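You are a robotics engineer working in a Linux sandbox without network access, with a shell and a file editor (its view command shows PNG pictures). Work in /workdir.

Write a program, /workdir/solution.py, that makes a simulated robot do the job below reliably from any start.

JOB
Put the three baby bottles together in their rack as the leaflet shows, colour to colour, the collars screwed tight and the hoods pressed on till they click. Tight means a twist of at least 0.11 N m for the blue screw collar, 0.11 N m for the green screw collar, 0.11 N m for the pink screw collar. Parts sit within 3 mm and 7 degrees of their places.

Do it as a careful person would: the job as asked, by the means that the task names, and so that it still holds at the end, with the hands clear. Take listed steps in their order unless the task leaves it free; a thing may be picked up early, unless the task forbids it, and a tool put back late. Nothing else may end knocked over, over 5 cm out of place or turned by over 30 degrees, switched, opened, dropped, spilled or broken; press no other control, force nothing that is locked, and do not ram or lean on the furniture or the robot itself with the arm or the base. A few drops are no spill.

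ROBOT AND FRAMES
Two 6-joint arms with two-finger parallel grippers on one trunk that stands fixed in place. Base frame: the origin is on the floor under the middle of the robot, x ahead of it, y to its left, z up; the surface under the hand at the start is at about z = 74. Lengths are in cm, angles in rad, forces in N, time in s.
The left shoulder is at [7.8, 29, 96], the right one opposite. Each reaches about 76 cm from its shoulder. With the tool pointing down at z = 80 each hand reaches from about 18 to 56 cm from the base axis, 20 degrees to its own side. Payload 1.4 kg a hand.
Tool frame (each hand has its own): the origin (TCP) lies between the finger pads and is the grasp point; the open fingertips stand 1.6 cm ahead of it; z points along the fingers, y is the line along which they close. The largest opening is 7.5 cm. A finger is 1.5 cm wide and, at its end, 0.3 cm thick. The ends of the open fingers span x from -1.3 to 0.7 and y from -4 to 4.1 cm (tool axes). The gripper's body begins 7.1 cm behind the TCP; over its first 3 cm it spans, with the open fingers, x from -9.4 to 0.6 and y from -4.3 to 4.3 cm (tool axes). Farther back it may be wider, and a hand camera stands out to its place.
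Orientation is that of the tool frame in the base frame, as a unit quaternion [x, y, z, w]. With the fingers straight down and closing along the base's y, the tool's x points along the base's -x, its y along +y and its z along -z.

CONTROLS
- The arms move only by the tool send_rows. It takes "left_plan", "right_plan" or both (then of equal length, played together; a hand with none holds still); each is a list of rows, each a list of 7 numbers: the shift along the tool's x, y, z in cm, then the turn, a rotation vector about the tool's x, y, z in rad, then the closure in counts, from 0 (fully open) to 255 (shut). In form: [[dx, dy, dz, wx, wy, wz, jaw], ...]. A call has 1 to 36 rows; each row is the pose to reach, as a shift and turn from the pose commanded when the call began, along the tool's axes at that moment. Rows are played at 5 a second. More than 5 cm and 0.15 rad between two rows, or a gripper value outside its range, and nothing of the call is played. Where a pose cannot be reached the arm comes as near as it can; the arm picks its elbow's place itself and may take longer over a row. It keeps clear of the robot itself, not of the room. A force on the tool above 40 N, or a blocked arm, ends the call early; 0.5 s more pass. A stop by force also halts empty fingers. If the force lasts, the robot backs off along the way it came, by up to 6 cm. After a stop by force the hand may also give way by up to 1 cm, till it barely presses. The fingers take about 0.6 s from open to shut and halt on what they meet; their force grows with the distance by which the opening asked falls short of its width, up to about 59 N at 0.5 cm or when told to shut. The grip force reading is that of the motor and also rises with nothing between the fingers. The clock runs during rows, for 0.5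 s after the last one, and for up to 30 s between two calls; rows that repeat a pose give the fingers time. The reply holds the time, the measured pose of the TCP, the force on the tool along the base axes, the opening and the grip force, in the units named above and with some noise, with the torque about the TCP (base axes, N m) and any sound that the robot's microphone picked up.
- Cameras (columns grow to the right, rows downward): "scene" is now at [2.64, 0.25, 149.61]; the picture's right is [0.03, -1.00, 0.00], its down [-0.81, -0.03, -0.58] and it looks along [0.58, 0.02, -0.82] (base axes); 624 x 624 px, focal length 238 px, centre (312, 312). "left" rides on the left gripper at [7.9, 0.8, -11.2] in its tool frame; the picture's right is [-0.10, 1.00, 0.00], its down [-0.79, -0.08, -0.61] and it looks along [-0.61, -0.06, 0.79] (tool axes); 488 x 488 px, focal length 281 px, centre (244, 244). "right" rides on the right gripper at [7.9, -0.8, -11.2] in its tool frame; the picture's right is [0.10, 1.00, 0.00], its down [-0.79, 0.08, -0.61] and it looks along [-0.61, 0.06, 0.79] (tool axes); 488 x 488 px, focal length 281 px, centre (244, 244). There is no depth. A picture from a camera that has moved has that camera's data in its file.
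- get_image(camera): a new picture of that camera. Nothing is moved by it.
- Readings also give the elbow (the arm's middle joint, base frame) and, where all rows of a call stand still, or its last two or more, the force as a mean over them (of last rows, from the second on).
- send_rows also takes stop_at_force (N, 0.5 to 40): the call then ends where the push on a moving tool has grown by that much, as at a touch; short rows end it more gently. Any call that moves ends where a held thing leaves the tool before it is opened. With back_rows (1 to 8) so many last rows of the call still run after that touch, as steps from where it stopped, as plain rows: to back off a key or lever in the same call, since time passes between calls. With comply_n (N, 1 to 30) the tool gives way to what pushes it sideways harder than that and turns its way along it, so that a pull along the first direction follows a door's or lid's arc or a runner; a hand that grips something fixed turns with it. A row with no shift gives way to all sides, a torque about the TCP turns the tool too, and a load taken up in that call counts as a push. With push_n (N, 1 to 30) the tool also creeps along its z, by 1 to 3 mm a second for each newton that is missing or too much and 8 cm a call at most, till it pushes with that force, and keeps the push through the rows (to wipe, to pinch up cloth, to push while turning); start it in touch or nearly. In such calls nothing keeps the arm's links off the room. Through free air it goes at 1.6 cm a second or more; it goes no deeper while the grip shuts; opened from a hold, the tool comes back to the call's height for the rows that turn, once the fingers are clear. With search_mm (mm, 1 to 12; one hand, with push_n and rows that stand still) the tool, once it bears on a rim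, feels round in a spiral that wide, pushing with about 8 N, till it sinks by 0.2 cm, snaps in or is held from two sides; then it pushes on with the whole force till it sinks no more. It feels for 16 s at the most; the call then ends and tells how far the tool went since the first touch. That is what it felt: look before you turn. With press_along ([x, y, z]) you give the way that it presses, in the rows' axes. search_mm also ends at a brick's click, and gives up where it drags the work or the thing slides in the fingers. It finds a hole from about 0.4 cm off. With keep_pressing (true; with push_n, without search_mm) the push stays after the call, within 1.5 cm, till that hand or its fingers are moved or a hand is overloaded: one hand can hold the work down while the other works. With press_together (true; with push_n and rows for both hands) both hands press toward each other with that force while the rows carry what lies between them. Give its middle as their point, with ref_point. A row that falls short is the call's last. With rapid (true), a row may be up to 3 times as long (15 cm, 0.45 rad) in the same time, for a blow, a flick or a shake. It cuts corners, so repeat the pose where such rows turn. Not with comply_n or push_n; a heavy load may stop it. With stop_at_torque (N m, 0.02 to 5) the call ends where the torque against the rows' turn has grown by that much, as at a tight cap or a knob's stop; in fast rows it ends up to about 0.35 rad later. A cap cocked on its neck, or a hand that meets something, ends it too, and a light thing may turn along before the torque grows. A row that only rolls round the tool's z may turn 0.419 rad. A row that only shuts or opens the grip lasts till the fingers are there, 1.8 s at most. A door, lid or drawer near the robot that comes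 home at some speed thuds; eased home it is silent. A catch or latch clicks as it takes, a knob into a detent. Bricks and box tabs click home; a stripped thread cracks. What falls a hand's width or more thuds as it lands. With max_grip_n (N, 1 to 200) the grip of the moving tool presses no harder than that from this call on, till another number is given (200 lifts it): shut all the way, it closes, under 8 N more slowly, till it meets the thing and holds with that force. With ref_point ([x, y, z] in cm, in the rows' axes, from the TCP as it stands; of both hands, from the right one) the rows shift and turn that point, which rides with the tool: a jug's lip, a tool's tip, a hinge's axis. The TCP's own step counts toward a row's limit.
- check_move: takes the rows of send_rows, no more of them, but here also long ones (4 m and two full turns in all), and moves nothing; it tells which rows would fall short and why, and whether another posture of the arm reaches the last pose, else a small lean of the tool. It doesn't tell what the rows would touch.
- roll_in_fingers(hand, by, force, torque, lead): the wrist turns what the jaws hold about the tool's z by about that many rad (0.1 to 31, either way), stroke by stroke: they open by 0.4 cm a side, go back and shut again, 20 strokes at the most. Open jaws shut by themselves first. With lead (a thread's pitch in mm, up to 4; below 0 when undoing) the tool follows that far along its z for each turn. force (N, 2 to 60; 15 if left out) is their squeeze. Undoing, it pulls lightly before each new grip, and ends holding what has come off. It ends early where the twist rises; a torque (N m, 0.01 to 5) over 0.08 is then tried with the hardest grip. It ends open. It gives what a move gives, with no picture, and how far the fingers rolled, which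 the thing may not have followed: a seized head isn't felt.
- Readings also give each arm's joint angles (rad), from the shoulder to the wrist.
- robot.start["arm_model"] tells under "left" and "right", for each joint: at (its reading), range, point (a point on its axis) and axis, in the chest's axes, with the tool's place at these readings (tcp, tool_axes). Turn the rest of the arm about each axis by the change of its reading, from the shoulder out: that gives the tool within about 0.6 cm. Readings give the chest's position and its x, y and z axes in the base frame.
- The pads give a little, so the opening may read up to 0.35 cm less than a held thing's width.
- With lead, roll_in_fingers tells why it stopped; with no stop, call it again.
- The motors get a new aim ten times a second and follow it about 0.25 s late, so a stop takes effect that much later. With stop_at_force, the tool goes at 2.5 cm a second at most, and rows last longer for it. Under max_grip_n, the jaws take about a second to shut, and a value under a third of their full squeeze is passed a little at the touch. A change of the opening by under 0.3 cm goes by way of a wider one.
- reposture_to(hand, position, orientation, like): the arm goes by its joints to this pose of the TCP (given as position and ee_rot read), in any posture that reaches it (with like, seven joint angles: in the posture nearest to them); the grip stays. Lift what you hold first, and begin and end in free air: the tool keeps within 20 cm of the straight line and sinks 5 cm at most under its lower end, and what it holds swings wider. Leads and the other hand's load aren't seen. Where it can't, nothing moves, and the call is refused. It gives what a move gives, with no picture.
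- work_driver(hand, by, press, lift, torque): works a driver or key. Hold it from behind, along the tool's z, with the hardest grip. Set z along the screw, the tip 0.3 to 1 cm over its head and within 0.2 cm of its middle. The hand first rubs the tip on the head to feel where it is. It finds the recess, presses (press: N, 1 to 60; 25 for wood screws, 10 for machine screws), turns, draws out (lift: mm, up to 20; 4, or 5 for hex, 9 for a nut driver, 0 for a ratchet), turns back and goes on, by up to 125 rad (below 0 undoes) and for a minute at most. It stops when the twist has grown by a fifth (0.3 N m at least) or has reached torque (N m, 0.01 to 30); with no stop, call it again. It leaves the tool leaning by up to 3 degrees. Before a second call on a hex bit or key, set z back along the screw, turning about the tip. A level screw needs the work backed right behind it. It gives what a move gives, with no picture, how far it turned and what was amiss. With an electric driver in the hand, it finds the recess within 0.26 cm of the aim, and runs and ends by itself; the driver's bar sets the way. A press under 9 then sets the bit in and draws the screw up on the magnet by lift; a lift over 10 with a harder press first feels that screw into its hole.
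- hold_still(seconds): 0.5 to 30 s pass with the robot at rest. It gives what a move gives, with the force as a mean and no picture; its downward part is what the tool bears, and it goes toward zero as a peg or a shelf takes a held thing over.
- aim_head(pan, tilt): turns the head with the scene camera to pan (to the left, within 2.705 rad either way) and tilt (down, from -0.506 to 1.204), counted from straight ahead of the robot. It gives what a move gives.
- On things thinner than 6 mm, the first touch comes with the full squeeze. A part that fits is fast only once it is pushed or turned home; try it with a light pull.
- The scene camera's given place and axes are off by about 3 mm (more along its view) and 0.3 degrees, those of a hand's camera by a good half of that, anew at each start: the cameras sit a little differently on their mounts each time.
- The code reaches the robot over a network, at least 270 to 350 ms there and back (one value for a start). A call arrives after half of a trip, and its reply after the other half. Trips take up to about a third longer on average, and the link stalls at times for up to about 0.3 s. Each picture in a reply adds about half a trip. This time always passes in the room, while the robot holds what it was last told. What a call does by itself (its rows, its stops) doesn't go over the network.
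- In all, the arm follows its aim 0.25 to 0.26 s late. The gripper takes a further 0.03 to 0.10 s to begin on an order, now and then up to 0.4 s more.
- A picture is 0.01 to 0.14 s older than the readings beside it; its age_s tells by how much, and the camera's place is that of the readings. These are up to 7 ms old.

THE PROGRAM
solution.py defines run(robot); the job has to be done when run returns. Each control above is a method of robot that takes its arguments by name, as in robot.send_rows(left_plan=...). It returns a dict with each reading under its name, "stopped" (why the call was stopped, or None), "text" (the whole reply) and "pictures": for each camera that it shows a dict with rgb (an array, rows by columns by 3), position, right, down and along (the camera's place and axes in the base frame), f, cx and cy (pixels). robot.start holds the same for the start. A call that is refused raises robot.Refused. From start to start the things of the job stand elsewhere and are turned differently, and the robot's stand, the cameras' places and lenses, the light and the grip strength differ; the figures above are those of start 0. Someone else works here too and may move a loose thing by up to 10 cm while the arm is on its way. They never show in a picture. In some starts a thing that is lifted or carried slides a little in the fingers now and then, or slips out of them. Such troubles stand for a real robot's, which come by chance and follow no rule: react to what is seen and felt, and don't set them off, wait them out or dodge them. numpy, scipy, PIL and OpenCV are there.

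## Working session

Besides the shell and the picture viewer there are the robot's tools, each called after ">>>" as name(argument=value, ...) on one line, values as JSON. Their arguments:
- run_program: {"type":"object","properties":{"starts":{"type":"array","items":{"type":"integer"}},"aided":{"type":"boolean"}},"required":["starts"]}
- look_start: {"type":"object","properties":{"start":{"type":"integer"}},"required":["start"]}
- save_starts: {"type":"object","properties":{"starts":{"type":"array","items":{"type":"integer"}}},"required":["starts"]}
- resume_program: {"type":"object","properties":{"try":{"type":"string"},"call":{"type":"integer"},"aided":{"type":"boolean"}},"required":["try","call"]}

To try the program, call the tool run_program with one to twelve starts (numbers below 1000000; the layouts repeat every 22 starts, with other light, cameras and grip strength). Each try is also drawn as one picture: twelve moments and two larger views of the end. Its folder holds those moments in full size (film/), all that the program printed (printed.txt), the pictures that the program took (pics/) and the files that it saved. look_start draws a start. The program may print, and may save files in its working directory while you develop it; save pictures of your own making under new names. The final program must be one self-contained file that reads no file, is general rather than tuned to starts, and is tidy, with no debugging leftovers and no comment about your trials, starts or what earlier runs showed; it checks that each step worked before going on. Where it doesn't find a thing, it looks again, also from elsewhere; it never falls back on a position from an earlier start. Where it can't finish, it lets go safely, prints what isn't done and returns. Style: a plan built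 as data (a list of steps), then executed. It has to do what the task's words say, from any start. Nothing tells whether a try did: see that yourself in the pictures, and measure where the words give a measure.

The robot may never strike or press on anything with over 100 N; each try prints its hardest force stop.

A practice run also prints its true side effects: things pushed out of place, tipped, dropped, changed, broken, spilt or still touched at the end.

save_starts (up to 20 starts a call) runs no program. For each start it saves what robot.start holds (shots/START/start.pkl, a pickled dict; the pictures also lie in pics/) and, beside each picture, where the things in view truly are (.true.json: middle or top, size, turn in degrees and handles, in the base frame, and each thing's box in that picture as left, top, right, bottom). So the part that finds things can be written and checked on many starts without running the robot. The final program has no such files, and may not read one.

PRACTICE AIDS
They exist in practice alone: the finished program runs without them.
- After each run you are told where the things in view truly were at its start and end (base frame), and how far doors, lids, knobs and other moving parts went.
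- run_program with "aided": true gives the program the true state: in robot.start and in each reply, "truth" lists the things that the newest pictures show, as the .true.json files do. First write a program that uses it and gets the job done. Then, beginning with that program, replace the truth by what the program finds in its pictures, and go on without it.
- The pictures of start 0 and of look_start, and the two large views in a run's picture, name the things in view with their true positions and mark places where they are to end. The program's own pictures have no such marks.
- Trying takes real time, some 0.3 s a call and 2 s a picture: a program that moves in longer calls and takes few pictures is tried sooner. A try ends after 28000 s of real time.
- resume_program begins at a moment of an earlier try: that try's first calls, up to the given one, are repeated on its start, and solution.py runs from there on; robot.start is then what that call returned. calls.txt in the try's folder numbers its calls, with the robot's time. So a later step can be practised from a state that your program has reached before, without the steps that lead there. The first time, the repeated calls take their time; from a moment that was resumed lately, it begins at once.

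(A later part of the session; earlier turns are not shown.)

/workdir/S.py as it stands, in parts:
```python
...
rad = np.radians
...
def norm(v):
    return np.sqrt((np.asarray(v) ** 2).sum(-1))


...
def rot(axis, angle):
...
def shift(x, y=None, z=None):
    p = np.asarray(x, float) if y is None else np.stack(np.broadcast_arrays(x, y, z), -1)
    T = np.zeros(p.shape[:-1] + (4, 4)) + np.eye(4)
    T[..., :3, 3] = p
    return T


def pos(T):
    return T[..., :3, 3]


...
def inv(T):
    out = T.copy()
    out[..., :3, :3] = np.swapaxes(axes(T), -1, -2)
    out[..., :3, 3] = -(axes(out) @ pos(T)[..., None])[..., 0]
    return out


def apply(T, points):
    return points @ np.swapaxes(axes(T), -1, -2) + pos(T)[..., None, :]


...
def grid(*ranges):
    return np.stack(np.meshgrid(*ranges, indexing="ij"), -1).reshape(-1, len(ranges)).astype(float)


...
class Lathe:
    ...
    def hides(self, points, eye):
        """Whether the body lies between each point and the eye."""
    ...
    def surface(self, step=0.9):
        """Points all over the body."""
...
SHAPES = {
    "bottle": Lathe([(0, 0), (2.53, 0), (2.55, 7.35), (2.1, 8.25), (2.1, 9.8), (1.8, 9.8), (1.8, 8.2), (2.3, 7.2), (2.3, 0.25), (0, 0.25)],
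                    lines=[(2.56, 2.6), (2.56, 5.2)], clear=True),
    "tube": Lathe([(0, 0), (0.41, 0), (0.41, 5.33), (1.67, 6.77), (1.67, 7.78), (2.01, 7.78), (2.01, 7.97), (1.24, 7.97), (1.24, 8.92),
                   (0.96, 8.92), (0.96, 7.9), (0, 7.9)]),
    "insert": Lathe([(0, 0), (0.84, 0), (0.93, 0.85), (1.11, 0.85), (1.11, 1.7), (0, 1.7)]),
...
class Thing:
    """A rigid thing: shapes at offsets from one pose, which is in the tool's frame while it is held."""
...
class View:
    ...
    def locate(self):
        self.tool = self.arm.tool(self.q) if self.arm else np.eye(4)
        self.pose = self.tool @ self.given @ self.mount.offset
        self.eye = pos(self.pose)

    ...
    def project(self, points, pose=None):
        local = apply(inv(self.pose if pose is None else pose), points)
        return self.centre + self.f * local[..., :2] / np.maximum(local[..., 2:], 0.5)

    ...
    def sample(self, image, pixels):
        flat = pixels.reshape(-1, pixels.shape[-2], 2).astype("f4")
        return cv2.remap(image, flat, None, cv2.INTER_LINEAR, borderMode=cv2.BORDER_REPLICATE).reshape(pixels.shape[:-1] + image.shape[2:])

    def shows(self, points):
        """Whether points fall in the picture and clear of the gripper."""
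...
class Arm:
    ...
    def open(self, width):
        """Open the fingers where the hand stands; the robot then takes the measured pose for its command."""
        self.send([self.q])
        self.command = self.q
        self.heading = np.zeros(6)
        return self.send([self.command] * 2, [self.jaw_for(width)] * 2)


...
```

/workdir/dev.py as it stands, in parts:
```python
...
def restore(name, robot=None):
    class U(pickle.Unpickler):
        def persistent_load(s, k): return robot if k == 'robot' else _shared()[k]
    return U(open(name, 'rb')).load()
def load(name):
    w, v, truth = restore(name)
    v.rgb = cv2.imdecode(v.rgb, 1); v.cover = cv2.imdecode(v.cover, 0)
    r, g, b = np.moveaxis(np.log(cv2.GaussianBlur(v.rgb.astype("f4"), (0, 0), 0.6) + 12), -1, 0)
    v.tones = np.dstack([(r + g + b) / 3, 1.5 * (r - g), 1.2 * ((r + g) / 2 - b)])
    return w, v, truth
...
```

>>> run_program(starts=[11,12,13,14,15,16,17,18,19,20,21], aided=true)

```text
start 11: the program ran to its end; ended at 44 s after 26 calls; force stops 0; side effects: none; picture: runs/023_start11/film.png
truly, at the start (base frame, cm): blue baby bottle middle [67.0, 19.2, 76.5], turned -93.0 degrees; vent tube middle [58.9, 34.5, 75.3], turned -88.0 degrees; vent insert middle [50.6, 27.8, 75.7], turned 120.0 degrees; bottle teat middle [36.5, -44.1, 77.1], turned -137.0 degrees; green baby bottle middle [58.1, -3.4, 78.9], turned -114.0 degrees; vent tube middle [32.4, -11.1, 75.3], turned 105.0 degrees; vent insert middle [28.9, 35.1, 74.9], turned 169.0 degrees; bottle teat middle [45.8, -59.3, 76.3], turned -92.0 degrees; pink baby bottle middle [50.8, 10.5, 79.7], turned 100.0 degrees; vent tube middle [33.8, 22.2, 76.1], turned -126.0 degrees; bottle teat middle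 [45.6, -48.0, 77.1], turned 104.0 degrees; blue screw collar middle [35.9, -33.1, 76.1], turned -1.0 degrees; blue teat hood middle [34.7, -19.7, 76.4], turned -169.0 degrees; green screw collar middle [54.8, -63.5, 75.3], turned 33.0 degrees; green teat hood middle [37.2, -58.6, 76.4], turned 106.0 degrees; pink screw collar middle [59.6, -45.6, 75.9], turned 56.0 degrees
truly, at the end (base frame, cm): blue baby bottle middle [67.0, 19.2, 76.5], turned -93.0 degrees; vent tube middle [58.9, 34.5, 75.3], turned -88.0 degrees; vent insert middle [50.6, 27.8, 75.7], turned 120.0 degrees; bottle teat middle [36.5, -44.1, 77.1], turned -137.0 degrees; green baby bottle middle [58.1, -3.4, 78.9], turned -114.0 degrees; vent tube middle [32.4, -11.1, 75.3], turned 105.0 degrees; vent insert middle [28.9, 35.1, 74.9], turned 169.0 degrees; bottle teat middle [45.8, -59.3, 76.3], turned -92.0 degrees; pink baby bottle middle [50.8, 10.5, 79.7], turned 100.0 degrees; vent tube middle [33.8, 22.2, 76.1], turned -126.0 degrees; bottle teat middle [45.6, -48.0, 77.1], turned 104.0 degrees; blue screw collar middle [35.9, -33.1, 76.1], turned -1.0 degrees; blue teat hood middle [34.7, -19.7, 76.4], turned -169.0 degrees; green screw collar middle [54.8, -63.5, 75.3], turned 33.0 degrees; green teat hood middle [37.2, -58.6, 76.4], turned 106.0 degrees; pink screw collar middle [59.6, -45.6, 75.9], turned 56.0 degrees

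start 12: the program ran to its end; ended at 48 s after 26 calls; force stops 0; side effects: none; picture: runs/023_start12/film.png
truly, at the start (base frame, cm): blue baby bottle middle [71.4, 20.9, 76.5], turned -92.0 degrees; vent tube middle [42.4, -8.1, 75.3], turned 176.0 degrees; vent insert middle [33.5, -2.1, 74.9], turned -10.0 degrees; vent tube middle [44.6, 7.9, 76.1], turned -48.0 degrees; vent insert middle [37.6, -9.8, 74.9], turned -7.0 degrees; bottle teat middle [34.9, -39.6, 77.1], turned 77.0 degrees; pink baby bottle middle [47.5, 39.7, 78.9], turned -179.0 degrees; vent tube middle [68.3, 9.7, 75.3], turned -172.0 degrees; vent insert middle [39.4, -26.6, 74.9], turned -99.0 degrees; bottle teat middle [32.8, -58.3, 76.8], turned 77.0 degrees; blue screw collar middle [58.5, -42.9, 76.1], turned -85.0 degrees; blue teat hood middle [57.0, -55.2, 77.2], turned 169.0 degrees; green screw collar middle [41.0, -50.5, 76.1], turned -73.0 degrees; green teat hood middle [64.3, -64.2, 76.4], turned 59.0 degrees; pink screw collar middle [48.7, -54.4, 76.1], turned 176.0 degrees; pink teat hood middle [32.8, -26.3, 76.4], turned 121.0 degrees
truly, at the end (base frame, cm): blue baby bottle middle [71.4, 20.9, 76.5], turned -92.0 degrees; vent tube middle [42.4, -8.1, 75.3], turned 176.0 degrees; vent insert middle [33.5, -2.1, 74.9], turned -10.0 degrees; bottle teat middle [58.9, -72.3, 76.3], turned -120.0 degrees; green baby bottle middle [67.0, 34.9, 78.9], turned 76.0 degrees; vent tube middle [44.6, 7.9, 76.1], turned -48.0 degrees; vent insert middle [37.6, -9.8, 74.9], turned -7.0 degrees; bottle teat middle [34.9, -39.6, 77.1], turned 77.0 degrees; pink baby bottle middle [47.5, 39.7, 78.9], turned -179.0 degrees; vent tube middle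 [68.3, 9.7, 75.3], turned -172.0 degrees; vent insert middle [39.4, -26.6, 74.9], turned -99.0 degrees; bottle teat middle [32.8, -58.3, 76.8], turned 77.0 degrees; blue screw collar middle [58.5, -42.9, 76.1], turned -85.0 degrees; blue teat hood middle [57.0, -55.2, 77.2], turned 169.0 degrees; green screw collar middle [41.0, -50.5, 76.1], turned -73.0 degrees; green teat hood middle [64.3, -64.2, 76.4], turned 59.0 degrees

start 13: the program ran to its end; ended at 45 s after 26 calls; force stops 0; side effects: none; picture: runs/023_start13/film.png
truly, at the start (base frame, cm): blue baby bottle middle [49.5, 19.0, 79.7], turned 10.0 degrees; vent tube middle [60.1, 13.9, 75.7], turned 32.0 degrees; vent insert middle [60.9, 35.3, 75.7], turned 101.0 degrees; bottle teat middle [64.5, -28.0, 76.9], turned -143.0 degrees; green baby bottle middle [44.6, 48.7, 78.9], turned -168.0 degrees; vent tube middle [42.7, 28.4, 76.1], turned -26.0 degrees; vent insert middle [40.2, -9.0, 74.9], turned 11.0 degrees; bottle teat middle [47.8, -47.1, 76.7], turned -92.0 degrees; pink baby bottle middle [40.2, 7.1, 78.9], turned -61.0 degrees; vent tube middle [59.3, 40.0, 75.7], turned 155.0 degrees; vent insert middle [31.2, 12.9, 74.9], turned 161.0 degrees; bottle teat middle [63.0, 2.3, 76.3], turned -161.0 degrees; blue screw collar middle [54.6, -29.6, 76.1], turned 172.0 degrees; blue teat hood middle [35.5, -39.9, 77.2], turned -33.0 degrees; green screw collar middle [31.2, -17.3, 75.3], turned 169.0 degrees; green teat hood middle [65.5, -45.3, 76.8], turned -122.0 degrees
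truly, at the end (base frame, cm): blue baby bottle middle [49.5, 19.0, 79.7], turned 10.0 degrees; vent tube middle [60.1, 13.9, 75.7], turned 32.0 degrees; vent insert middle [60.9, 35.3, 75.7], turned 101.0 degrees; bottle teat middle [64.5, -28.0, 76.9], turned -143.0 degrees; green baby bottle middle [44.6, 48.7, 78.9], turned -168.0 degrees; vent tube middle [42.7, 28.4, 76.1], turned -26.0 degrees; vent insert middle [40.2, -9.0, 74.9], turned 11.0 degrees; bottle teat middle [47.8, -47.1, 76.7], turned -92.0 degrees; pink baby bottle middle [40.2, 7.1, 78.9], turned -61.0 degrees; vent tube middle [59.3, 40.0, 75.7], turned 155.0 degrees; vent insert middle [31.2, 12.9, 74.9], turned 161.0 degrees; bottle teat middle [63.0, 2.3, 76.3], turned -161.0 degrees; blue screw collar middle [54.6, -29.6, 76.1], turned 172.0 degrees; blue teat hood middle [35.5, -39.9, 77.2], turned -33.0 degrees; green screw collar middle [31.2, -17.3, 75.3], turned 169.0 degrees; green teat hood middle [65.5, -45.3, 76.8], turned -122.0 degrees

start 14: the program ran to its end; ended at 46 s after 26 calls; force stops 0; side effects: none; picture: runs/023_start14/film.png
truly, at the start (base frame, cm): blue baby bottle middle [36.8, 34.4, 79.7], turned -129.0 degrees; vent tube middle [60.5, 17.6, 75.7], turned -108.0 degrees; vent insert middle [53.9, -4.8, 74.9], turned 144.0 degrees; bottle teat middle [40.7, -56.8, 76.3], turned -25.0 degrees; green baby bottle middle [61.5, 48.5, 78.9], turned -89.0 degrees; vent tube middle [57.6, 4.3, 75.8], turned -72.0 degrees; vent insert middle [37.1, 13.7, 75.7], turned -13.0 degrees; bottle teat middle [29.2, -6.5, 76.3], turned 26.0 degrees; pink baby bottle middle [33.9, 3.5, 78.9], turned 64.0 degrees; vent tube middle [56.1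, 29.3, 76.1], turned -24.0 degrees; vent insert middle [53.5, 46.1, 74.9], turned 89.0 degrees; bottle teat middle [36.5, -15.2, 76.3], turned -112.0 degrees; blue screw collar middle [28.8, -51.7, 75.7], turned 63.0 degrees; blue teat hood middle [72.5, -39.3, 76.4], turned 7.0 degrees; green screw collar middle [46.3, -45.3, 76.1], turned -125.0 degrees; green teat hood middle [56.4, -47.5, 77.2], turned 110.0 degrees
truly, at the end (base frame, cm): blue baby bottle middle [36.8, 34.4, 79.7], turned -129.0 degrees; vent tube middle [60.5, 17.6, 75.7], turned -108.0 degrees; vent insert middle [53.9, -4.8, 74.9], turned 144.0 degrees; bottle teat middle [40.7, -56.8, 76.3], turned -25.0 degrees; green baby bottle middle [61.5, 48.5, 78.9], turned -89.0 degrees; vent tube middle [57.6, 4.3, 75.8], turned -72.0 degrees; vent insert middle [37.1, 13.7, 75.7], turned -13.0 degrees; bottle teat middle [29.2, -6.5, 76.3], turned 26.0 degrees; pink baby bottle middle [33.9, 3.5, 78.9], turned 64.0 degrees; vent tube middle [56.1, 29.3, 76.1], turned -24.0 degrees; vent insert middle [53.5, 46.1, 74.9], turned 89.0 degrees; bottle teat middle [36.5, -15.2, 76.3], turned -112.0 degrees; blue screw collar middle [28.8, -51.7, 75.7], turned 63.0 degrees; blue teat hood middle [72.5, -39.3, 76.4], turned 7.0 degrees; green screw collar middle [46.3, -45.3, 76.1], turned -125.0 degrees; green teat hood middle [56.4, -47.5, 77.2], turned 110.0 degrees

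start 15: the program ran to its end; ended at 48 s after 26 calls; force stops 0; side effects: none; picture: runs/023_start15/film.png
truly, at the start (base frame, cm): blue baby bottle middle [42.9, 41.3, 78.9], turned 114.0 degrees; vent tube middle [32.4, 24.9, 75.7], turned -22.0 degrees; vent insert middle [40.6, 26.2, 75.7], turned -88.0 degrees; bottle teat middle [40.5, -18.2, 76.3], turned -163.0 degrees; green baby bottle middle [71.7, 27.5, 76.5], turned -99.0 degrees; vent tube middle [34.2, -0.5, 75.3], turned 52.0 degrees; vent insert middle [44.1, 9.9, 74.9], turned -95.0 degrees; bottle teat middle [37.7, -8.4, 76.3], turned 178.0 degrees; pink baby bottle middle [57.8, 40.4, 78.9], turned 52.0 degrees; vent tube middle [53.0, 23.9, 76.1], turned -5.0 degrees; vent insert middle [50.8, 17.1, 75.7], turned 176.0 degrees; blue screw collar middle [60.9, -27.7, 76.1], turned -76.0 degrees; pink screw collar middle [50.2, -30.7, 76.1], turned -61.0 degrees; pink teat hood middle [38.0, -42.3, 77.2], turned -120.0 degrees; bottle board middle [48.4, 23.3, 76.4], turned -90.0 degrees; bottle rack middle [51.2, -7.2, 75.4], turned -90.0 degrees
truly, at the end (base frame, cm): blue baby bottle middle [42.9, 41.3, 78.9], turned 114.0 degrees; vent tube middle [32.4, 24.9, 75.7], turned -22.0 degrees; vent insert middle [40.6, 26.2, 75.7], turned -88.0 degrees; bottle teat middle [40.5, -18.2, 76.3], turned -163.0 degrees; green baby bottle middle [71.7, 27.5, 76.5], turned -99.0 degrees; vent tube middle [34.2, -0.5, 75.3], turned 52.0 degrees; vent insert middle [44.1, 9.9, 74.9], turned -95.0 degrees; bottle teat middle [37.7, -8.4, 76.3], turned 178.0 degrees; pink baby bottle middle [57.8, 40.4, 78.9], turned 52.0 degrees; vent tube middle [53.0, 23.9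, 76.1], turned -5.0 degrees; vent insert middle [50.8, 17.1, 75.7], turned 176.0 degrees; bottle teat middle [67.0, -53.6, 76.3], turned 85.0 degrees; blue screw collar middle [60.9, -27.7, 76.1], turned -76.0 degrees; blue teat hood middle [50.0, -43.4, 77.2], turned -77.0 degrees; green screw collar middle [70.9, -36.3, 75.3], turned -14.0 degrees; green teat hood middle [38.7, -50.9, 77.0], turned 13.0 degrees

start 16: the program ran to its end; ended at 45 s after 26 calls; force stops 0; side effects: none; picture: runs/023_start16/film.png
truly, at the start (base frame, cm): blue baby bottle middle [34.1, 36.4, 79.7], turned 8.0 degrees; vent tube middle [47.8, 47.4, 75.3], turned -92.0 degrees; vent insert middle [61.9, 53.5, 74.9], turned -2.0 degrees; bottle teat middle [65.6, -25.4, 76.3], turned -156.0 degrees; green baby bottle middle [56.6, 41.8, 79.7], turned 80.0 degrees; vent tube middle [30.1, 43.9, 75.6], turned 165.0 degrees; vent insert middle [24.3, 25.6, 74.9], turned 26.0 degrees; bottle teat middle [35.7, -37.1, 77.1], turned 82.0 degrees; pink baby bottle middle [36.2, 10.6, 78.9], turned 87.0 degrees; vent tube middle [52.2, 24.0, 76.1], turned -33.0 degrees; vent insert middle [29.8, 8.1, 74.9], turned 3.0 degrees; bottle teat middle [54.3, -47.5, 76.3], turned -131.0 degrees; blue screw collar middle [52.9, -16.6, 76.1], turned -161.0 degrees; blue teat hood middle [28.5, -42.1, 76.8], turned 15.0 degrees; green screw collar middle [32.5, -6.9, 75.3], turned -101.0 degrees; green teat hood middle [27.7, -33.9, 77.0], turned -163.0 degrees
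truly, at the end (base frame, cm): blue baby bottle middle [34.1, 36.4, 79.7], turned 8.0 degrees; vent tube middle [47.8, 47.4, 75.3], turned -92.0 degrees; vent insert middle [61.9, 53.5, 74.9], turned -2.0 degrees; bottle teat middle [65.6, -25.4, 76.3], turned -156.0 degrees; green baby bottle middle [56.6, 41.8, 79.7], turned 80.0 degrees; vent tube middle [30.1, 43.9, 75.6], turned 165.0 degrees; vent insert middle [24.3, 25.6, 74.9], turned 26.0 degrees; bottle teat middle [35.7, -37.1, 77.1], turned 82.0 degrees; pink baby bottle middle [36.2, 10.6, 78.9], turned 87.0 degrees; vent tube middle [52.2, 24.0, 76.1], turned -33.0 degrees; vent insert middle [29.8, 8.1, 74.9], turned 3.0 degrees; bottle teat middle [54.3, -47.5, 76.3], turned -131.0 degrees; blue screw collar middle [52.9, -16.6, 76.1], turned -161.0 degrees; blue teat hood middle [28.5, -42.1, 76.8], turned 15.0 degrees; green screw collar middle [32.5, -6.9, 75.3], turned -101.0 degrees; green teat hood middle [27.7, -33.9, 77.0], turned -163.0 degrees

start 17: the program ran to its end; ended at 47 s after 26 calls; force stops 0; side effects: none; picture: runs/023_start17/film.png
truly, at the start (base frame, cm): blue baby bottle middle [28.5, 26.9, 79.7], turned -75.0 degrees; vent tube middle [25.1, -3.6, 74.8], turned 112.0 degrees; vent insert middle [44.7, 16.1, 75.7], turned -168.0 degrees; bottle teat middle [29.3, -31.7, 77.1], turned 156.0 degrees; green baby bottle middle [69.5, 49.1, 78.9], turned -89.0 degrees; vent tube middle [33.3, 15.4, 76.1], turned -4.0 degrees; vent insert middle [38.5, 14.2, 75.7], turned -53.0 degrees; bottle teat middle [49.8, -43.0, 77.1], turned 78.0 degrees; pink baby bottle middle [33.2, 41.3, 76.5], turned 0.0 degrees; vent tube middle [47.4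, 22.6, 76.1], turned 17.0 degrees; vent insert middle [54.8, 39.5, 74.9], turned -149.0 degrees; bottle teat middle [54.4, -58.2, 76.3], turned 141.0 degrees; blue screw collar middle [67.8, -49.5, 75.3], turned -22.0 degrees; blue teat hood middle [31.3, -55.0, 76.4], turned 149.0 degrees; green screw collar middle [33.8, -41.1, 76.1], turned 86.0 degrees; green teat hood middle [53.6, -31.9, 77.2], turned 152.0 degrees
truly, at the end (base frame, cm): blue baby bottle middle [28.5, 26.9, 79.7], turned -75.0 degrees; vent tube middle [25.1, -3.6, 74.8], turned 112.0 degrees; vent insert middle [44.7, 16.1, 75.7], turned -168.0 degrees; bottle teat middle [29.3, -31.7, 77.1], turned 156.0 degrees; green baby bottle middle [69.5, 49.1, 78.9], turned -89.0 degrees; vent tube middle [33.3, 15.4, 76.1], turned -4.0 degrees; vent insert middle [38.5, 14.2, 75.7], turned -53.0 degrees; bottle teat middle [49.8, -43.0, 77.1], turned 78.0 degrees; pink baby bottle middle [33.2, 41.3, 76.5], turned 0.0 degrees; vent tube middle [47.4, 22.6, 76.1], turned 17.0 degrees; vent insert middle [54.8, 39.5, 74.9], turned -149.0 degrees; bottle teat middle [54.4, -58.2, 76.3], turned 141.0 degrees; blue screw collar middle [67.8, -49.5, 75.3], turned -22.0 degrees; blue teat hood middle [31.3, -55.0, 76.4], turned 149.0 degrees; green screw collar middle [33.8, -41.1, 76.1], turned 86.0 degrees; green teat hood middle [53.6, -31.9, 77.2], turned 152.0 degrees

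start 18: the program ran to its end; ended at 45 s after 26 calls; force stops 0; side effects: none; picture: runs/023_start18/film.png
truly, at the start (base frame, cm): blue baby bottle middle [46.1, 29.8, 79.7], turned -45.0 degrees; vent tube middle [35.2, 37.2, 76.1], turned 170.0 degrees; vent insert middle [37.9, -6.6, 74.9], turned -165.0 degrees; bottle teat middle [50.0, -50.1, 76.3], turned -82.0 degrees; green baby bottle middle [58.7, 28.8, 79.7], turned -1.0 degrees; vent tube middle [37.1, 21.5, 75.7], turned 20.0 degrees; vent insert middle [38.1, 3.0, 74.9], turned 180.0 degrees; bottle teat middle [55.8, -17.7, 77.1], turned -67.0 degrees; pink baby bottle middle [53.7, 57.4, 78.9], turned 4.0 degrees; vent tube middle [52.9, 20.2, 76.1], turned -173.0 degrees; vent insert middle [32.9, 5.1, 74.9], turned 16.0 degrees; bottle teat middle [35.5, -42.1, 76.7], turned -81.0 degrees; blue screw collar middle [48.4, -25.8, 76.1], turned 16.0 degrees; blue teat hood middle [50.2, -37.8, 77.2], turned -147.0 degrees; green screw collar middle [32.2, -27.7, 75.9], turned 156.0 degrees; green teat hood middle [80.7, -20.8, 76.4], turned 12.0 degrees
truly, at the end (base frame, cm): blue baby bottle middle [46.1, 29.8, 79.7], turned -45.0 degrees; vent tube middle [35.2, 37.2, 76.1], turned 170.0 degrees; vent insert middle [37.9, -6.6, 74.9], turned -165.0 degrees; bottle teat middle [50.0, -50.1, 76.3], turned -82.0 degrees; green baby bottle middle [58.7, 28.8, 79.7], turned -1.0 degrees; vent tube middle [37.1, 21.5, 75.7], turned 20.0 degrees; vent insert middle [38.1, 3.0, 74.9], turned 180.0 degrees; bottle teat middle [55.8, -17.7, 77.1], turned -67.0 degrees; pink baby bottle middle [53.7, 57.4, 78.9], turned 4.0 degrees; vent tube middle [52.9,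 20.2, 76.1], turned -173.0 degrees; vent insert middle [32.9, 5.1, 74.9], turned 16.0 degrees; bottle teat middle [35.5, -42.1, 76.7], turned -81.0 degrees; blue screw collar middle [48.4, -25.8, 76.1], turned 16.0 degrees; blue teat hood middle [50.2, -37.8, 77.2], turned -147.0 degrees; green screw collar middle [32.2, -27.7, 75.9], turned 156.0 degrees; green teat hood middle [80.7, -20.8, 76.4], turned 12.0 degrees

start 19: the program ran to its end; ended at 44 s after 26 calls; force stops 0; side effects: none; picture: runs/023_start19/film.png
truly, at the start (base frame, cm): blue baby bottle middle [40.2, 12.3, 78.9], turned 145.0 degrees; vent tube middle [39.3, 6.4, 75.3], turned 15.0 degrees; vent insert middle [61.4, 12.8, 74.9], turned -46.0 degrees; bottle teat middle [59.7, -4.6, 76.3], turned -10.0 degrees; green baby bottle middle [54.4, 43.6, 79.7], turned 24.0 degrees; vent tube middle [33.5, 42.2, 75.7], turned -37.0 degrees; vent insert middle [42.8, 19.8, 74.9], turned 76.0 degrees; bottle teat middle [37.4, -9.4, 76.3], turned -110.0 degrees; pink baby bottle middle [52.1, 52.4, 78.9], turned -30.0 degrees; vent tube middle [48.3, 20.4, 76.1], turned 168.0 degrees; vent insert middle [68.9, 58.6, 74.9], turned -170.0 degrees; bottle teat middle [61.1, 3.5, 76.3], turned -32.0 degrees; blue screw collar middle [56.1, -37.8, 76.1], turned -115.0 degrees; blue teat hood middle [79.2, -38.6, 76.4], turned 152.0 degrees; green screw collar middle [34.6, -19.6, 76.1], turned -42.0 degrees; green teat hood middle [48.4, -18.0, 77.2], turned -30.0 degrees
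truly, at the end (base frame, cm): blue baby bottle middle [40.2, 12.3, 78.9], turned 145.0 degrees; vent tube middle [39.3, 6.4, 75.3], turned 15.0 degrees; vent insert middle [61.4, 12.8, 74.9], turned -46.0 degrees; bottle teat middle [59.7, -4.6, 76.3], turned -10.0 degrees; green baby bottle middle [54.4, 43.6, 79.7], turned 24.0 degrees; vent tube middle [33.5, 42.2, 75.7], turned -37.0 degrees; vent insert middle [42.8, 19.8, 74.9], turned 76.0 degrees; bottle teat middle [37.4, -9.4, 76.3], turned -110.0 degrees; pink baby bottle middle [52.1, 52.4, 78.9], turned -30.0 degrees; vent tube middle [48.3, 20.4, 76.1], turned 168.0 degrees; vent insert middle [68.9, 58.6, 74.9], turned -170.0 degrees; bottle teat middle [61.1, 3.5, 76.3], turned -32.0 degrees; blue screw collar middle [56.1, -37.8, 76.1], turned -115.0 degrees; blue teat hood middle [79.2, -38.6, 76.4], turned 152.0 degrees; green screw collar middle [34.6, -19.6, 76.1], turned -42.0 degrees; green teat hood middle [48.4, -18.0, 77.2], turned -30.0 degrees

start 20: the program ran to its end; ended at 45 s after 26 calls; force stops 0; side effects: none; picture: runs/023_start20/film.png
truly, at the start (base frame, cm): blue baby bottle middle [54.8, 21.8, 79.7], turned -19.0 degrees; vent tube middle [37.1, 48.7, 75.6], turned -131.0 degrees; vent insert middle [53.3, 28.3, 75.7], turned 92.0 degrees; bottle teat middle [32.1, -41.2, 76.7], turned -97.0 degrees; green baby bottle middle [42.0, 24.6, 79.7], turned 28.0 degrees; vent tube middle [40.1, 2.9, 75.3], turned 158.0 degrees; vent insert middle [48.4, 51.4, 74.9], turned -85.0 degrees; bottle teat middle [33.2, -4.7, 76.3], turned 52.0 degrees; vent tube middle [35.0, 22.3, 75.7], turned -23.0 degrees; vent insert middle [40.2, 11.8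, 74.9], turned 0.0 degrees; bottle teat middle [39.2, -35.9, 77.1], turned -47.0 degrees; blue screw collar middle [47.5, -17.7, 76.1], turned -1.0 degrees; blue teat hood middle [49.9, -38.3, 77.2], turned -134.0 degrees; green screw collar middle [62.3, -11.1, 75.3], turned -139.0 degrees; green teat hood middle [39.7, -25.8, 77.2], turned -85.0 degrees; pink screw collar middle [65.5, -39.4, 75.7], turned 158.0 degrees
truly, at the end (base frame, cm): blue baby bottle middle [54.8, 21.8, 79.7], turned -19.0 degrees; vent tube middle [37.1, 48.7, 75.6], turned -131.0 degrees; vent insert middle [53.3, 28.3, 75.7], turned 92.0 degrees; bottle teat middle [32.1, -41.2, 76.7], turned -97.0 degrees; green baby bottle middle [42.0, 24.6, 79.7], turned 28.0 degrees; vent tube middle [40.1, 2.9, 75.3], turned 158.0 degrees; vent insert middle [48.4, 51.4, 74.9], turned -85.0 degrees; bottle teat middle [33.2, -4.7, 76.3], turned 52.0 degrees; pink baby bottle middle [71.0, 38.8, 76.5], turned -91.0 degrees; vent tube middle [35.0, 22.3, 75.7], turned -23.0 degrees; vent insert middle [40.2, 11.8, 74.9], turned 0.0 degrees; bottle teat middle [39.2, -35.9, 77.1], turned -47.0 degrees; blue screw collar middle [47.5, -17.7, 76.1], turned -1.0 degrees; blue teat hood middle [49.9, -38.3, 77.2], turned -134.0 degrees; green screw collar middle [62.3, -11.1, 75.3], turned -139.0 degrees; green teat hood middle [39.7, -25.8, 77.2], turned -85.0 degrees

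start 21: the program ran to its end; ended at 48 s after 26 calls; force stops 0; side effects: none; picture: runs/023_start21/film.png
truly, at the start (base frame, cm): vent tube middle [52.8, 20.0, 76.1], turned -124.0 degrees; vent insert middle [59.5, 22.2, 74.9], turned -42.0 degrees; bottle teat middle [43.8, -63.8, 76.3], turned 165.0 degrees; green baby bottle middle [33.8, 15.8, 79.7], turned -120.0 degrees; vent tube middle [45.0, 35.8, 75.7], turned -67.0 degrees; vent insert middle [33.5, 27.8, 75.7], turned -105.0 degrees; bottle teat middle [41.5, -33.4, 77.1], turned 49.0 degrees; pink baby bottle middle [36.5, 47.2, 78.9], turned 130.0 degrees; vent tube middle [42.6, 19.5, 76.1], turned 78.0 degrees; vent insert middle [36.7, -1.4, 74.9], turned -98.0 degrees; bottle teat middle [56.2, -15.8, 76.3], turned -60.0 degrees; blue screw collar middle [65.7, -44.8, 75.3], turned 108.0 degrees; blue teat hood middle [31.5, -25.5, 77.2], turned 112.0 degrees; green screw collar middle [61.0, -56.2, 75.3], turned 159.0 degrees; green teat hood middle [52.3, -35.0, 77.2], turned 138.0 degrees; pink screw collar middle [30.4, -7.1, 75.3], turned 156.0 degrees
truly, at the end (base frame, cm): blue baby bottle middle [63.3, 48.7, 78.9], turned 4.0 degrees; vent tube middle [52.8, 20.0, 76.1], turned -124.0 degrees; vent insert middle [59.5, 22.2, 74.9], turned -42.0 degrees; bottle teat middle [43.8, -63.8, 76.3], turned 165.0 degrees; green baby bottle middle [33.8, 15.8, 79.7], turned -120.0 degrees; vent tube middle [45.0, 35.8, 75.7], turned -67.0 degrees; vent insert middle [33.5, 27.8, 75.7], turned -105.0 degrees; bottle teat middle [41.5, -33.4, 77.1], turned 49.0 degrees; pink baby bottle middle [36.5, 47.2, 78.9], turned 130.0 degrees; vent tube middle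 [42.6, 19.5, 76.1], turned 78.0 degrees; vent insert middle [36.7, -1.4, 74.9], turned -98.0 degrees; bottle teat middle [56.2, -15.8, 76.3], turned -60.0 degrees; blue screw collar middle [65.7, -44.8, 75.3], turned 108.0 degrees; blue teat hood middle [31.5, -25.5, 77.2], turned 112.0 degrees; green screw collar middle [61.0, -56.2, 75.3], turned 159.0 degrees; green teat hood middle [52.3, -35.0, 77.2], turned 138.0 degrees
```

```bash
cd /workdir; cat >> dev.py <<'E'
def kind_of(n): return 'hood' if 'hood' in n else n.split()[-1]
def true_pose(t):
    T = rot(2, rad(t['yaw'])) @ rot(0, rad(t['tilt'])) if t['tilt'] else np.eye(4)
    return shift(t['centre']) @ T @ shift(0, 0, -t['size'][2] / 2)
def survey_dir(s): return glob.glob(f'/workdir/runs/02[23]_start{s}')[0]
def truth_of(s):
    out = []
    for t in pickle.load(open(survey_dir(s) + '/truth.pkl', 'rb')):
        k = kind_of(t['name'])
        if k in SHAPES and not any(kind_of(o['name']) == k and norm(np.array(o['centre']) - t['centre']) < 1.5 for o in out): out.append(t)
    return out
E
python3 - <<'E'
from dev import *
for s in range(22):
    T=truth_of(s);w=restore(survey_dir(s)+'/surveyed.pkl');c=pos(w.rack.local)
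    sp=[]
    for t in T:
        k=kind_of(t['name']);p=np.array(t['centre']);r=min(norm(p[:2]-[6,30]),norm(p[:2]-[6,-30]))
        odd=(abs(t['tilt'])>24 if k!='tube' else not 70<abs(t['tilt'])<88)
        if r>68 or r<22 or odd: sp.append(f"{k}({p[0]:.0f},{p[1]:.0f}) r{r:.1f}"+(f" t{t['tilt']:.0f}" if odd else ''))
    print(s,len(T),c[:2].round(1),'; '.join(sp))
E
grep -l TROUBLE runs/02[23]*/log.txt; grep -h "!!" runs/02[23]*/log.txt | head; grep -h "^rack" runs/02[23]*/log.txt | sed 's/array//g' | cut -d']' -f2- | head -22 | tr -s ' ' | paste - - 
```

```text
0 16 [51.  -2.3] bottle(76,30) r70.5
1 16 [ 51.2 -12.2] 
2 16 [51.5 -2.1] teat(74,-45) r70.0; hood(79,-35) r73.2
3 16 [45.5 -7.2] teat(27,-31) r21.0
4 16 [46.3  2.6] 
5 16 [52.  -7.2] bottle(78,26) r72.4; hood(74,-54) r72.5
6 17 [41.8 -2.4] tube(22,25) r16.4; insert(21,36) r16.2
7 16 [51.8 -1.9] bottle(72,36) r65.9 t90; insert(62,45) r58.2 t180; teat(69,-57) r68.1; collar(79,-45) r74.3
8 16 [51.5  8. ] 
9 17 [ 51.4 -17.1] bottle(77,18) r72.0
10 16 [40.7 -2. ] tube(26,21) r22.0
11 17 [ 45.9 -12.2] bottle(67,19) r61.9 t90; insert(29,35) r23.5 t180
12 16 [ 51.5 -17.3] bottle(71,21) r66.0 t90
13 16 [50.6 -2.4] 
14 16 [45.8 -7.3] 
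15 16 [51.6 -6.8] bottle(72,28) r65.7 t90
16 16 [46.7  2.7] insert(24,26) r18.8
17 16 [45.9 -7.1] tube(25,-4) r32.6 t70; bottle(33,41) r29.5 t90
18 16 [51.5  2.9] hood(81,-21) r75.3
19 16 [51.6  2.7] insert(69,59) r69.1; hood(79,-39) r73.7
20 16 [51.9  2.8] bottle(71,39) r65.6 t90
21 16 [46.  -7.2] 
 [([-4.23, 29.58, 0. ]), ([ -3.11, -30.49, 0. ])]	 [([-3.01, 30.54, 0. ]), ([ -2.67, -30.58, 0. ])]
 [([-2.77, 30.49, 0. ]), ([ -2.84, -30.57, 0. ])]	 [([-3.12, 32.54, 0. ]), ([ -2.9 , -30.52, 0. ])]
 [([-2.75, 30.44, 0. ]), ([ -2.93, -30.41, -0. ])]	 [([-2.71, 30.56, 0. ]), ([ -4.22, -28.91, -0. ])]
 [([-2.84, 30.5 , 0. ]), ([ -2.82, -30.57, 0. ])]	 [([-2.71, 30.47, 0. ]), ([ -2.94, -30.54, -0. ])]
 [([-2.85, 30.45, 0. ]), ([ -2.74, -30.62, -0. ])]	 [([-3.93, 31.58, -0. ]), ([ -2.96, -30.4 , -0. ])]
 [([-3.25, 29.43, 0. ]), ([ -2.07, -29.92, -0. ])]	 [([-2.73, 30.46, 0. ]), ([ -2.59, -29.01, 0. ])]
 [([-2.7 , 30.37, 0. ]), ([ -1.82, -29.71, -0. ])]	 [([-2.85, 30.35, 0. ]), ([ -2.62, -30.51, -0. ])]
 [([-2.79, 30.45, 0. ]), ([ -2.68, -30.6 , -0. ])]	 [([-2.97, 30.51, 0. ]), ([ -2.68, -30.52, 0. ])]
 [([-2.27, 30.02, 0. ]), ([ -2.65, -31.03, -0. ])]	 [([-4.22, 29.58, 0. ]), ([ -2.73, -29.51, -0. ])]
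 [([-2.87, 30.51, 0. ]), ([ -2.59, -30.48, -0. ])]	 [([-2.84, 30.59, -0. ]), ([ -2.56, -30.24, 0. ])]
 [([-2.79, 30.37, 0. ]), ([ -2.86, -30.44, -0. ])]	 [([-2.74, 30.34, -0. ]), ([ -3.14, -30.03, -0. ])]
```

```bash
cd /workdir; cat > tmp/col.py <<'E'
from dev import *
import collections
D=collections.defaultdict(list);W=[]
for s in range(22):
    T=truth_of(s);fs=sorted(glob.glob(survey_dir(s)+'/snap/*.pkl'))
    wl=restore(survey_dir(s)+'/surveyed.pkl');row=[]
    for i,f in enumerate(fs):
        w,v,_=load(f)
        parts=[Thing(kind_of(t['name']),true_pose(t),t['name'].split()[0] if kind_of(t['name']) in('bottle','collar','hood') else None) for t in T]
        if v.arm:
            w2=load(fs[i+1])[0] if i+1<len(fs) else wl
            a=w2.arms[v.arm.name=='right'];v.arm.error=a.error;v.mount.offset=a.mount.offset;v.locate()
        c=pos(wl.rack.local)
        P=c+grid(np.arange(-20,22,1.),np.r_[np.arange(-17,17,1.),np.arange(46,58,1.),np.arange(-58,-46,1.)],[0]);P=P[v.shows(P)]
        white=np.median(v.sample(v.tones,v.project(P)),0);row.append(white)
        def add(name,P):
            P=P[v.shows(P)]
            if len(P)>3:D[name,bool(v.arm)].append((np.median(v.sample(v.tones,v.project(P)),0)-white,v.sample(v.tones,v.project(P))-white))
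        for b in wl.boards:add('wood',apply(b.local,grid(np.arange(-13,13,1.),np.arange(-10,10,1.),[.8])))
        add('plate',apply(wl.rack.local,grid([-4,4],np.arange(-13,13,1.),[.8])))
        for p in parts:
            if not v.arm and 0:continue
            S_=p.shape.surface(.4);eye=apply(inv(p.local),v.eye[None])[0]
            S_=S_[~p.shape.hides(S_,eye)]
            if p.kind=='bottle':
                add('glass',apply(p.local,S_[(S_[:,2]>6)&(S_[:,2]<8)]));S_=S_[(S_[:,2]>3)&(S_[:,2]<4.8)&(norm(S_[:,:2])>2.45)]
            S_=S_*[.85,.85,1] if len(S_) else S_
            if len(S_):add(str(p)+(' w' if p.kind=='hood' and p.local[2,3]>74.6 else ''),apply(p.local,S_))
    if s%3==0:print(s,'scene',row[0],'L',row[1],row[3],row[5],'R',row[6],row[8],row[10])
for k in sorted(D):
    m=np.array([d[0] for d in D[k]]);a=np.vstack([d[1] for d in D[k]])
    print(f'{k[0]:14s}',int(k[1]),len(m),np.median(m,0),'sd',1.48*np.median(abs(m-np.median(m,0)),0),'px',1.48*np.median(abs(a-np.median(m,0)),0))
pickle.dump({k:np.vstack([d[1] for d in D[k]]) for k in D},open('tmp/col.pkl','wb'))
E
python3 tmp/col.py 2>&1 || PYTHONPATH=. python3 tmp/col.py
```

```text
0 scene [4.78 0.08 0.14] L [4.99 0.09 0.15] [4.85 0.09 0.15] [4.9  0.09 0.15] R [5.01 0.07 0.07] [5.02 0.04 0.02] [4.95 0.06 0.07]
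3 scene [4.95 0.06 0.18] L [ 5.07 -0.01  0.11] [ 4.94 -0.03  0.08] [ 5.14 -0.01  0.1 ] R [ 5.05 -0.01  0.08] [5.35 0.02 0.1 ] [ 5.02 -0.01  0.09]
6 scene [4.75 0.16 0.22] L [ 4.8  -0.01  0.04] [ 4.71 -0.01  0.04] [ 4.92 -0.01  0.04] R [4.79 0.09 0.15] [4.85 0.09 0.15] [4.84 0.09 0.14]
9 scene [4.99 0.08 0.21] L [5.01 0.07 0.19] [4.82 0.07 0.2 ] [4.93 0.07 0.2 ] R [5.22 0.07 0.19] [5.24 0.06 0.18] [5.18 0.07 0.19]
12 scene [4.99 0.08 0.18] L [5.23 0.06 0.13] [4.98 0.06 0.14] [5.16 0.06 0.14] R [5.08 0.11 0.18] [5.14 0.1  0.18] [5.15 0.11 0.18]
15 scene [4.76 0.11 0.15] L [5.06 0.09 0.13] [4.9  0.09 0.13] [4.95 0.09 0.12] R [4.93 0.15 0.19] [5.07 0.18 0.21] [4.93 0.15 0.19]
18 scene [5.04 0.09 0.15] L [5.2  0.11 0.15] [5.03 0.11 0.15] [5.21 0.11 0.15] R [5.19 0.09 0.13] [5.3  0.08 0.14] [5.18 0.08 0.13]
21 scene [5.28 0.12 0.2 ] L [5.04 0.11 0.19] [4.81 0.08 0.18] [5.02 0.11 0.2 ] R [4.82 0.14 0.22] [5.07 0.13 0.21] [4.82 0.14 0.22]
blue bottle    0 22 [-0.25 -0.33 -0.46] sd [0.1  0.17 0.16] px [0.16 0.29 0.3 ]
blue bottle    1 76 [-0.24 -0.51 -0.6 ] sd [0.16 0.22 0.18] px [0.22 0.27 0.24]
blue collar    0 22 [-0.41 -0.56 -0.64] sd [0.14 0.09 0.08] px [0.33 0.19 0.16]
blue collar    1 103 [-0.47 -0.61 -0.68] sd [0.15 0.1  0.07] px [0.32 0.19 0.16]
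blue hood      0 8 [-0.14 -0.24 -0.34] sd [0.07 0.03 0.05] px [0.18 0.07 0.08]
blue hood      1 28 [-0.21 -0.27 -0.37] sd [0.08 0.04 0.04] px [0.17 0.08 0.09]
blue hood w    0 14 [-0.23 -0.12 -0.19] sd [0.1  0.02 0.05] px [0.17 0.09 0.12]
blue hood w    1 64 [-0.26 -0.19 -0.26] sd [0.12 0.05 0.05] px [0.18 0.1  0.11]
glass          0 66 [-0.06 -0.02 -0.07] sd [0.1  0.05 0.06] px [0.15 0.06 0.08]
glass          1 246 [-0.   -0.03 -0.07] sd [0.09 0.04 0.06] px [0.14 0.05 0.07]
green bottle   0 22 [-0.32 -0.45  0.12] sd [0.14 0.14 0.09] px [0.21 0.34 0.13]
green bottle   1 95 [-0.41 -0.68  0.19] sd [0.15 0.17 0.1 ] px [0.2  0.24 0.13]
green collar   0 22 [-0.55 -0.57  0.29] sd [0.15 0.09 0.15] px [0.34 0.24 0.14]
green collar   1 93 [-0.66 -0.71  0.29] sd [0.22 0.11 0.08] px [0.37 0.19 0.1 ]
green hood     0 9 [-0.22 -0.29  0.1 ] sd [0.13 0.06 0.03] px [0.19 0.12 0.06]
green hood     1 45 [-0.24 -0.32  0.12] sd [0.16 0.09 0.04] px [0.22 0.1  0.06]
green hood w   0 13 [-0.25 -0.18  0.21] sd [0.12 0.05 0.07] px [0.19 0.12 0.1 ]
green hood w   1 66 [-0.29 -0.28  0.18] sd [0.09 0.06 0.05] px [0.17 0.12 0.07]
insert         0 66 [-0.24  0.55  0.78] sd [0.09 0.08 0.2 ] px [0.15 0.18 0.4 ]
insert         1 265 [-0.31  0.65  1.06] sd [0.16 0.06 0.19] px [0.28 0.11 0.34]
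pink bottle    0 22 [-0.09  0.53 -0.01] sd [0.13 0.28 0.05] px [0.14 0.36 0.08]
pink bottle    1 82 [-0.11  0.76  0.03] sd [0.15 0.08 0.07] px [0.16 0.13 0.08]
pink collar    0 3 [-0.26  0.68  0.08] sd [0.06 0.07 0.01] px [0.3  0.18 0.04]
pink collar    1 15 [-0.23  0.79  0.04] sd [0.32 0.07 0.05] px [0.36 0.18 0.07]
plate          0 22 [0.26 0.01 0.01] sd [0.03 0.   0.01] px [0.09 0.04 0.02]
plate          1 154 [0.24 0.01 0.02] sd [0.05 0.01 0.01] px [0.12 0.05 0.03]
teat           0 66 [-0.05  0.21  0.42] sd [0.09 0.04 0.07] px [0.17 0.07 0.14]
teat           1 267 [-0.1   0.22  0.44] sd [0.12 0.03 0.06] px [0.22 0.05 0.09]
tube           0 66 [-0.19 -0.03 -0.05] sd [0.08 0.04 0.06] px [0.15 0.05 0.08]
tube           1 279 [-0.24 -0.04 -0.06] sd [0.12 0.03 0.04] px [0.26 0.04 0.07]
wood           0 44 [-0.14  0.34  0.6 ] sd [0.05 0.02 0.02] px [0.12 0.04 0.05]
wood           1 317 [-0.14  0.33  0.59] sd [0.09 0.02 0.03] px [0.14 0.04 0.05]
```

```bash
cd /workdir; cat > tmp/c2.py <<'E'
from dev import *
rows=[]
for s,i in ((3,1),(21,6),(12,0)):
    w,v,_=load(sorted(glob.glob(survey_dir(s)+'/snap/*.pkl'))[i])
    t=v.tones;g=abs(t[...,1:]-[.08,.12]).sum(2)<.2;white=np.median(t[g&(t[...,0]>4.5)],0);t=t-white
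    sl=np.s_[:330] if i else np.s_[190:355,130:374]
    def u(x,lo,hi):return cv2.cvtColor(np.clip((x-lo)/(hi-lo)*255,0,255).astype('u1'),cv2.COLOR_GRAY2BGR)
    ims=[v.rgb[...,::-1],u(-(t[...,1]*.5+t[...,2]*.85),-.1,.15),u(-norm(t[...,1:]-[.22,.45]),-.25,0)]
    rows.append(np.hstack([cv2.resize(im[sl],(488,330),interpolation=cv2.INTER_CUBIC) for im in ims]))
cv2.imwrite('tmp/m.png',np.vstack(rows))
E
PYTHONPATH=. python3 tmp/c2.py
```

```text
Traceback (most recent call last):
  File "/workdir/tmp/c2.py", line 1, in <module>
    from dev import *
  File "/workdir/dev.py", line 3, in <module>
    import S, pickle, glob, os
  File "/workdir/S.py", line 1, in <module>
    import cv2
ModuleNotFoundError: No module named 'cv2'
```

View /workdir/tmp/m.png

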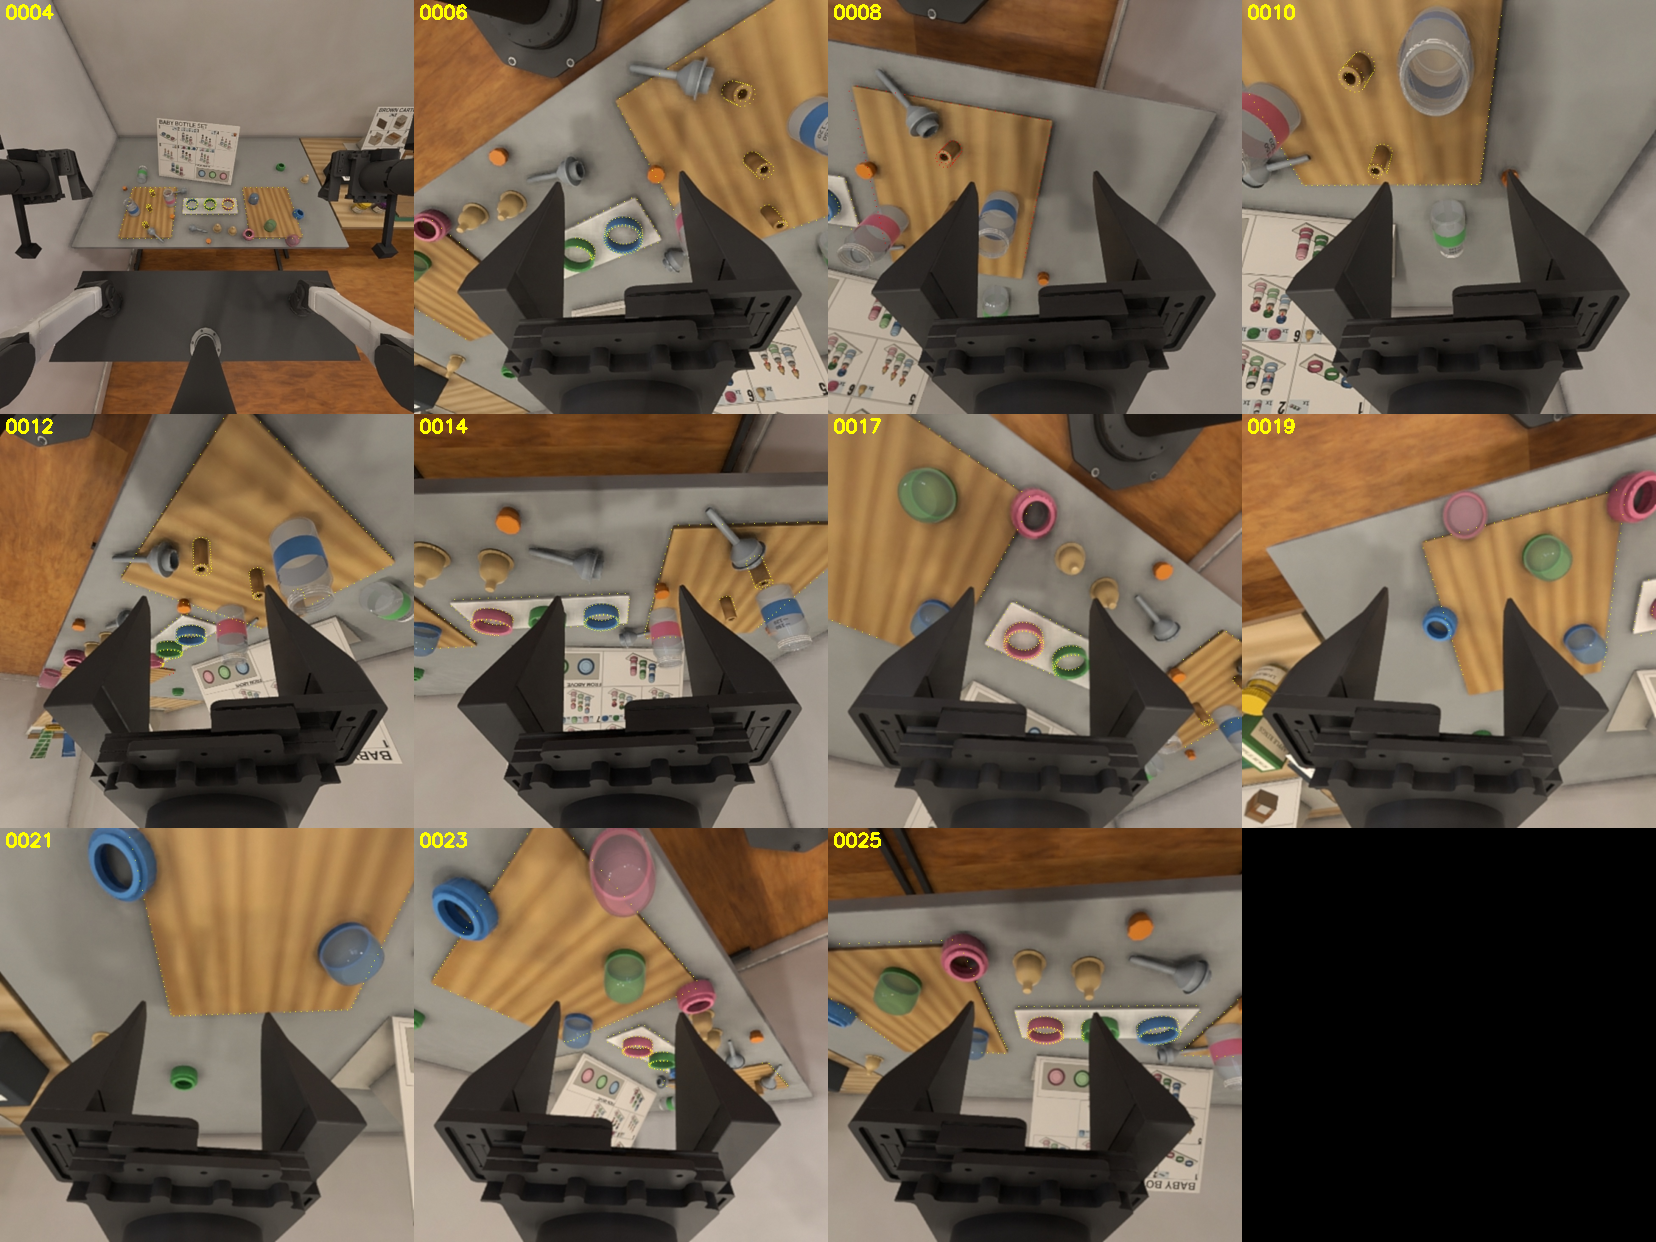

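```bash
cd /workdir; python3 tmp/c2.py && echo ok
```

```text
ok
```

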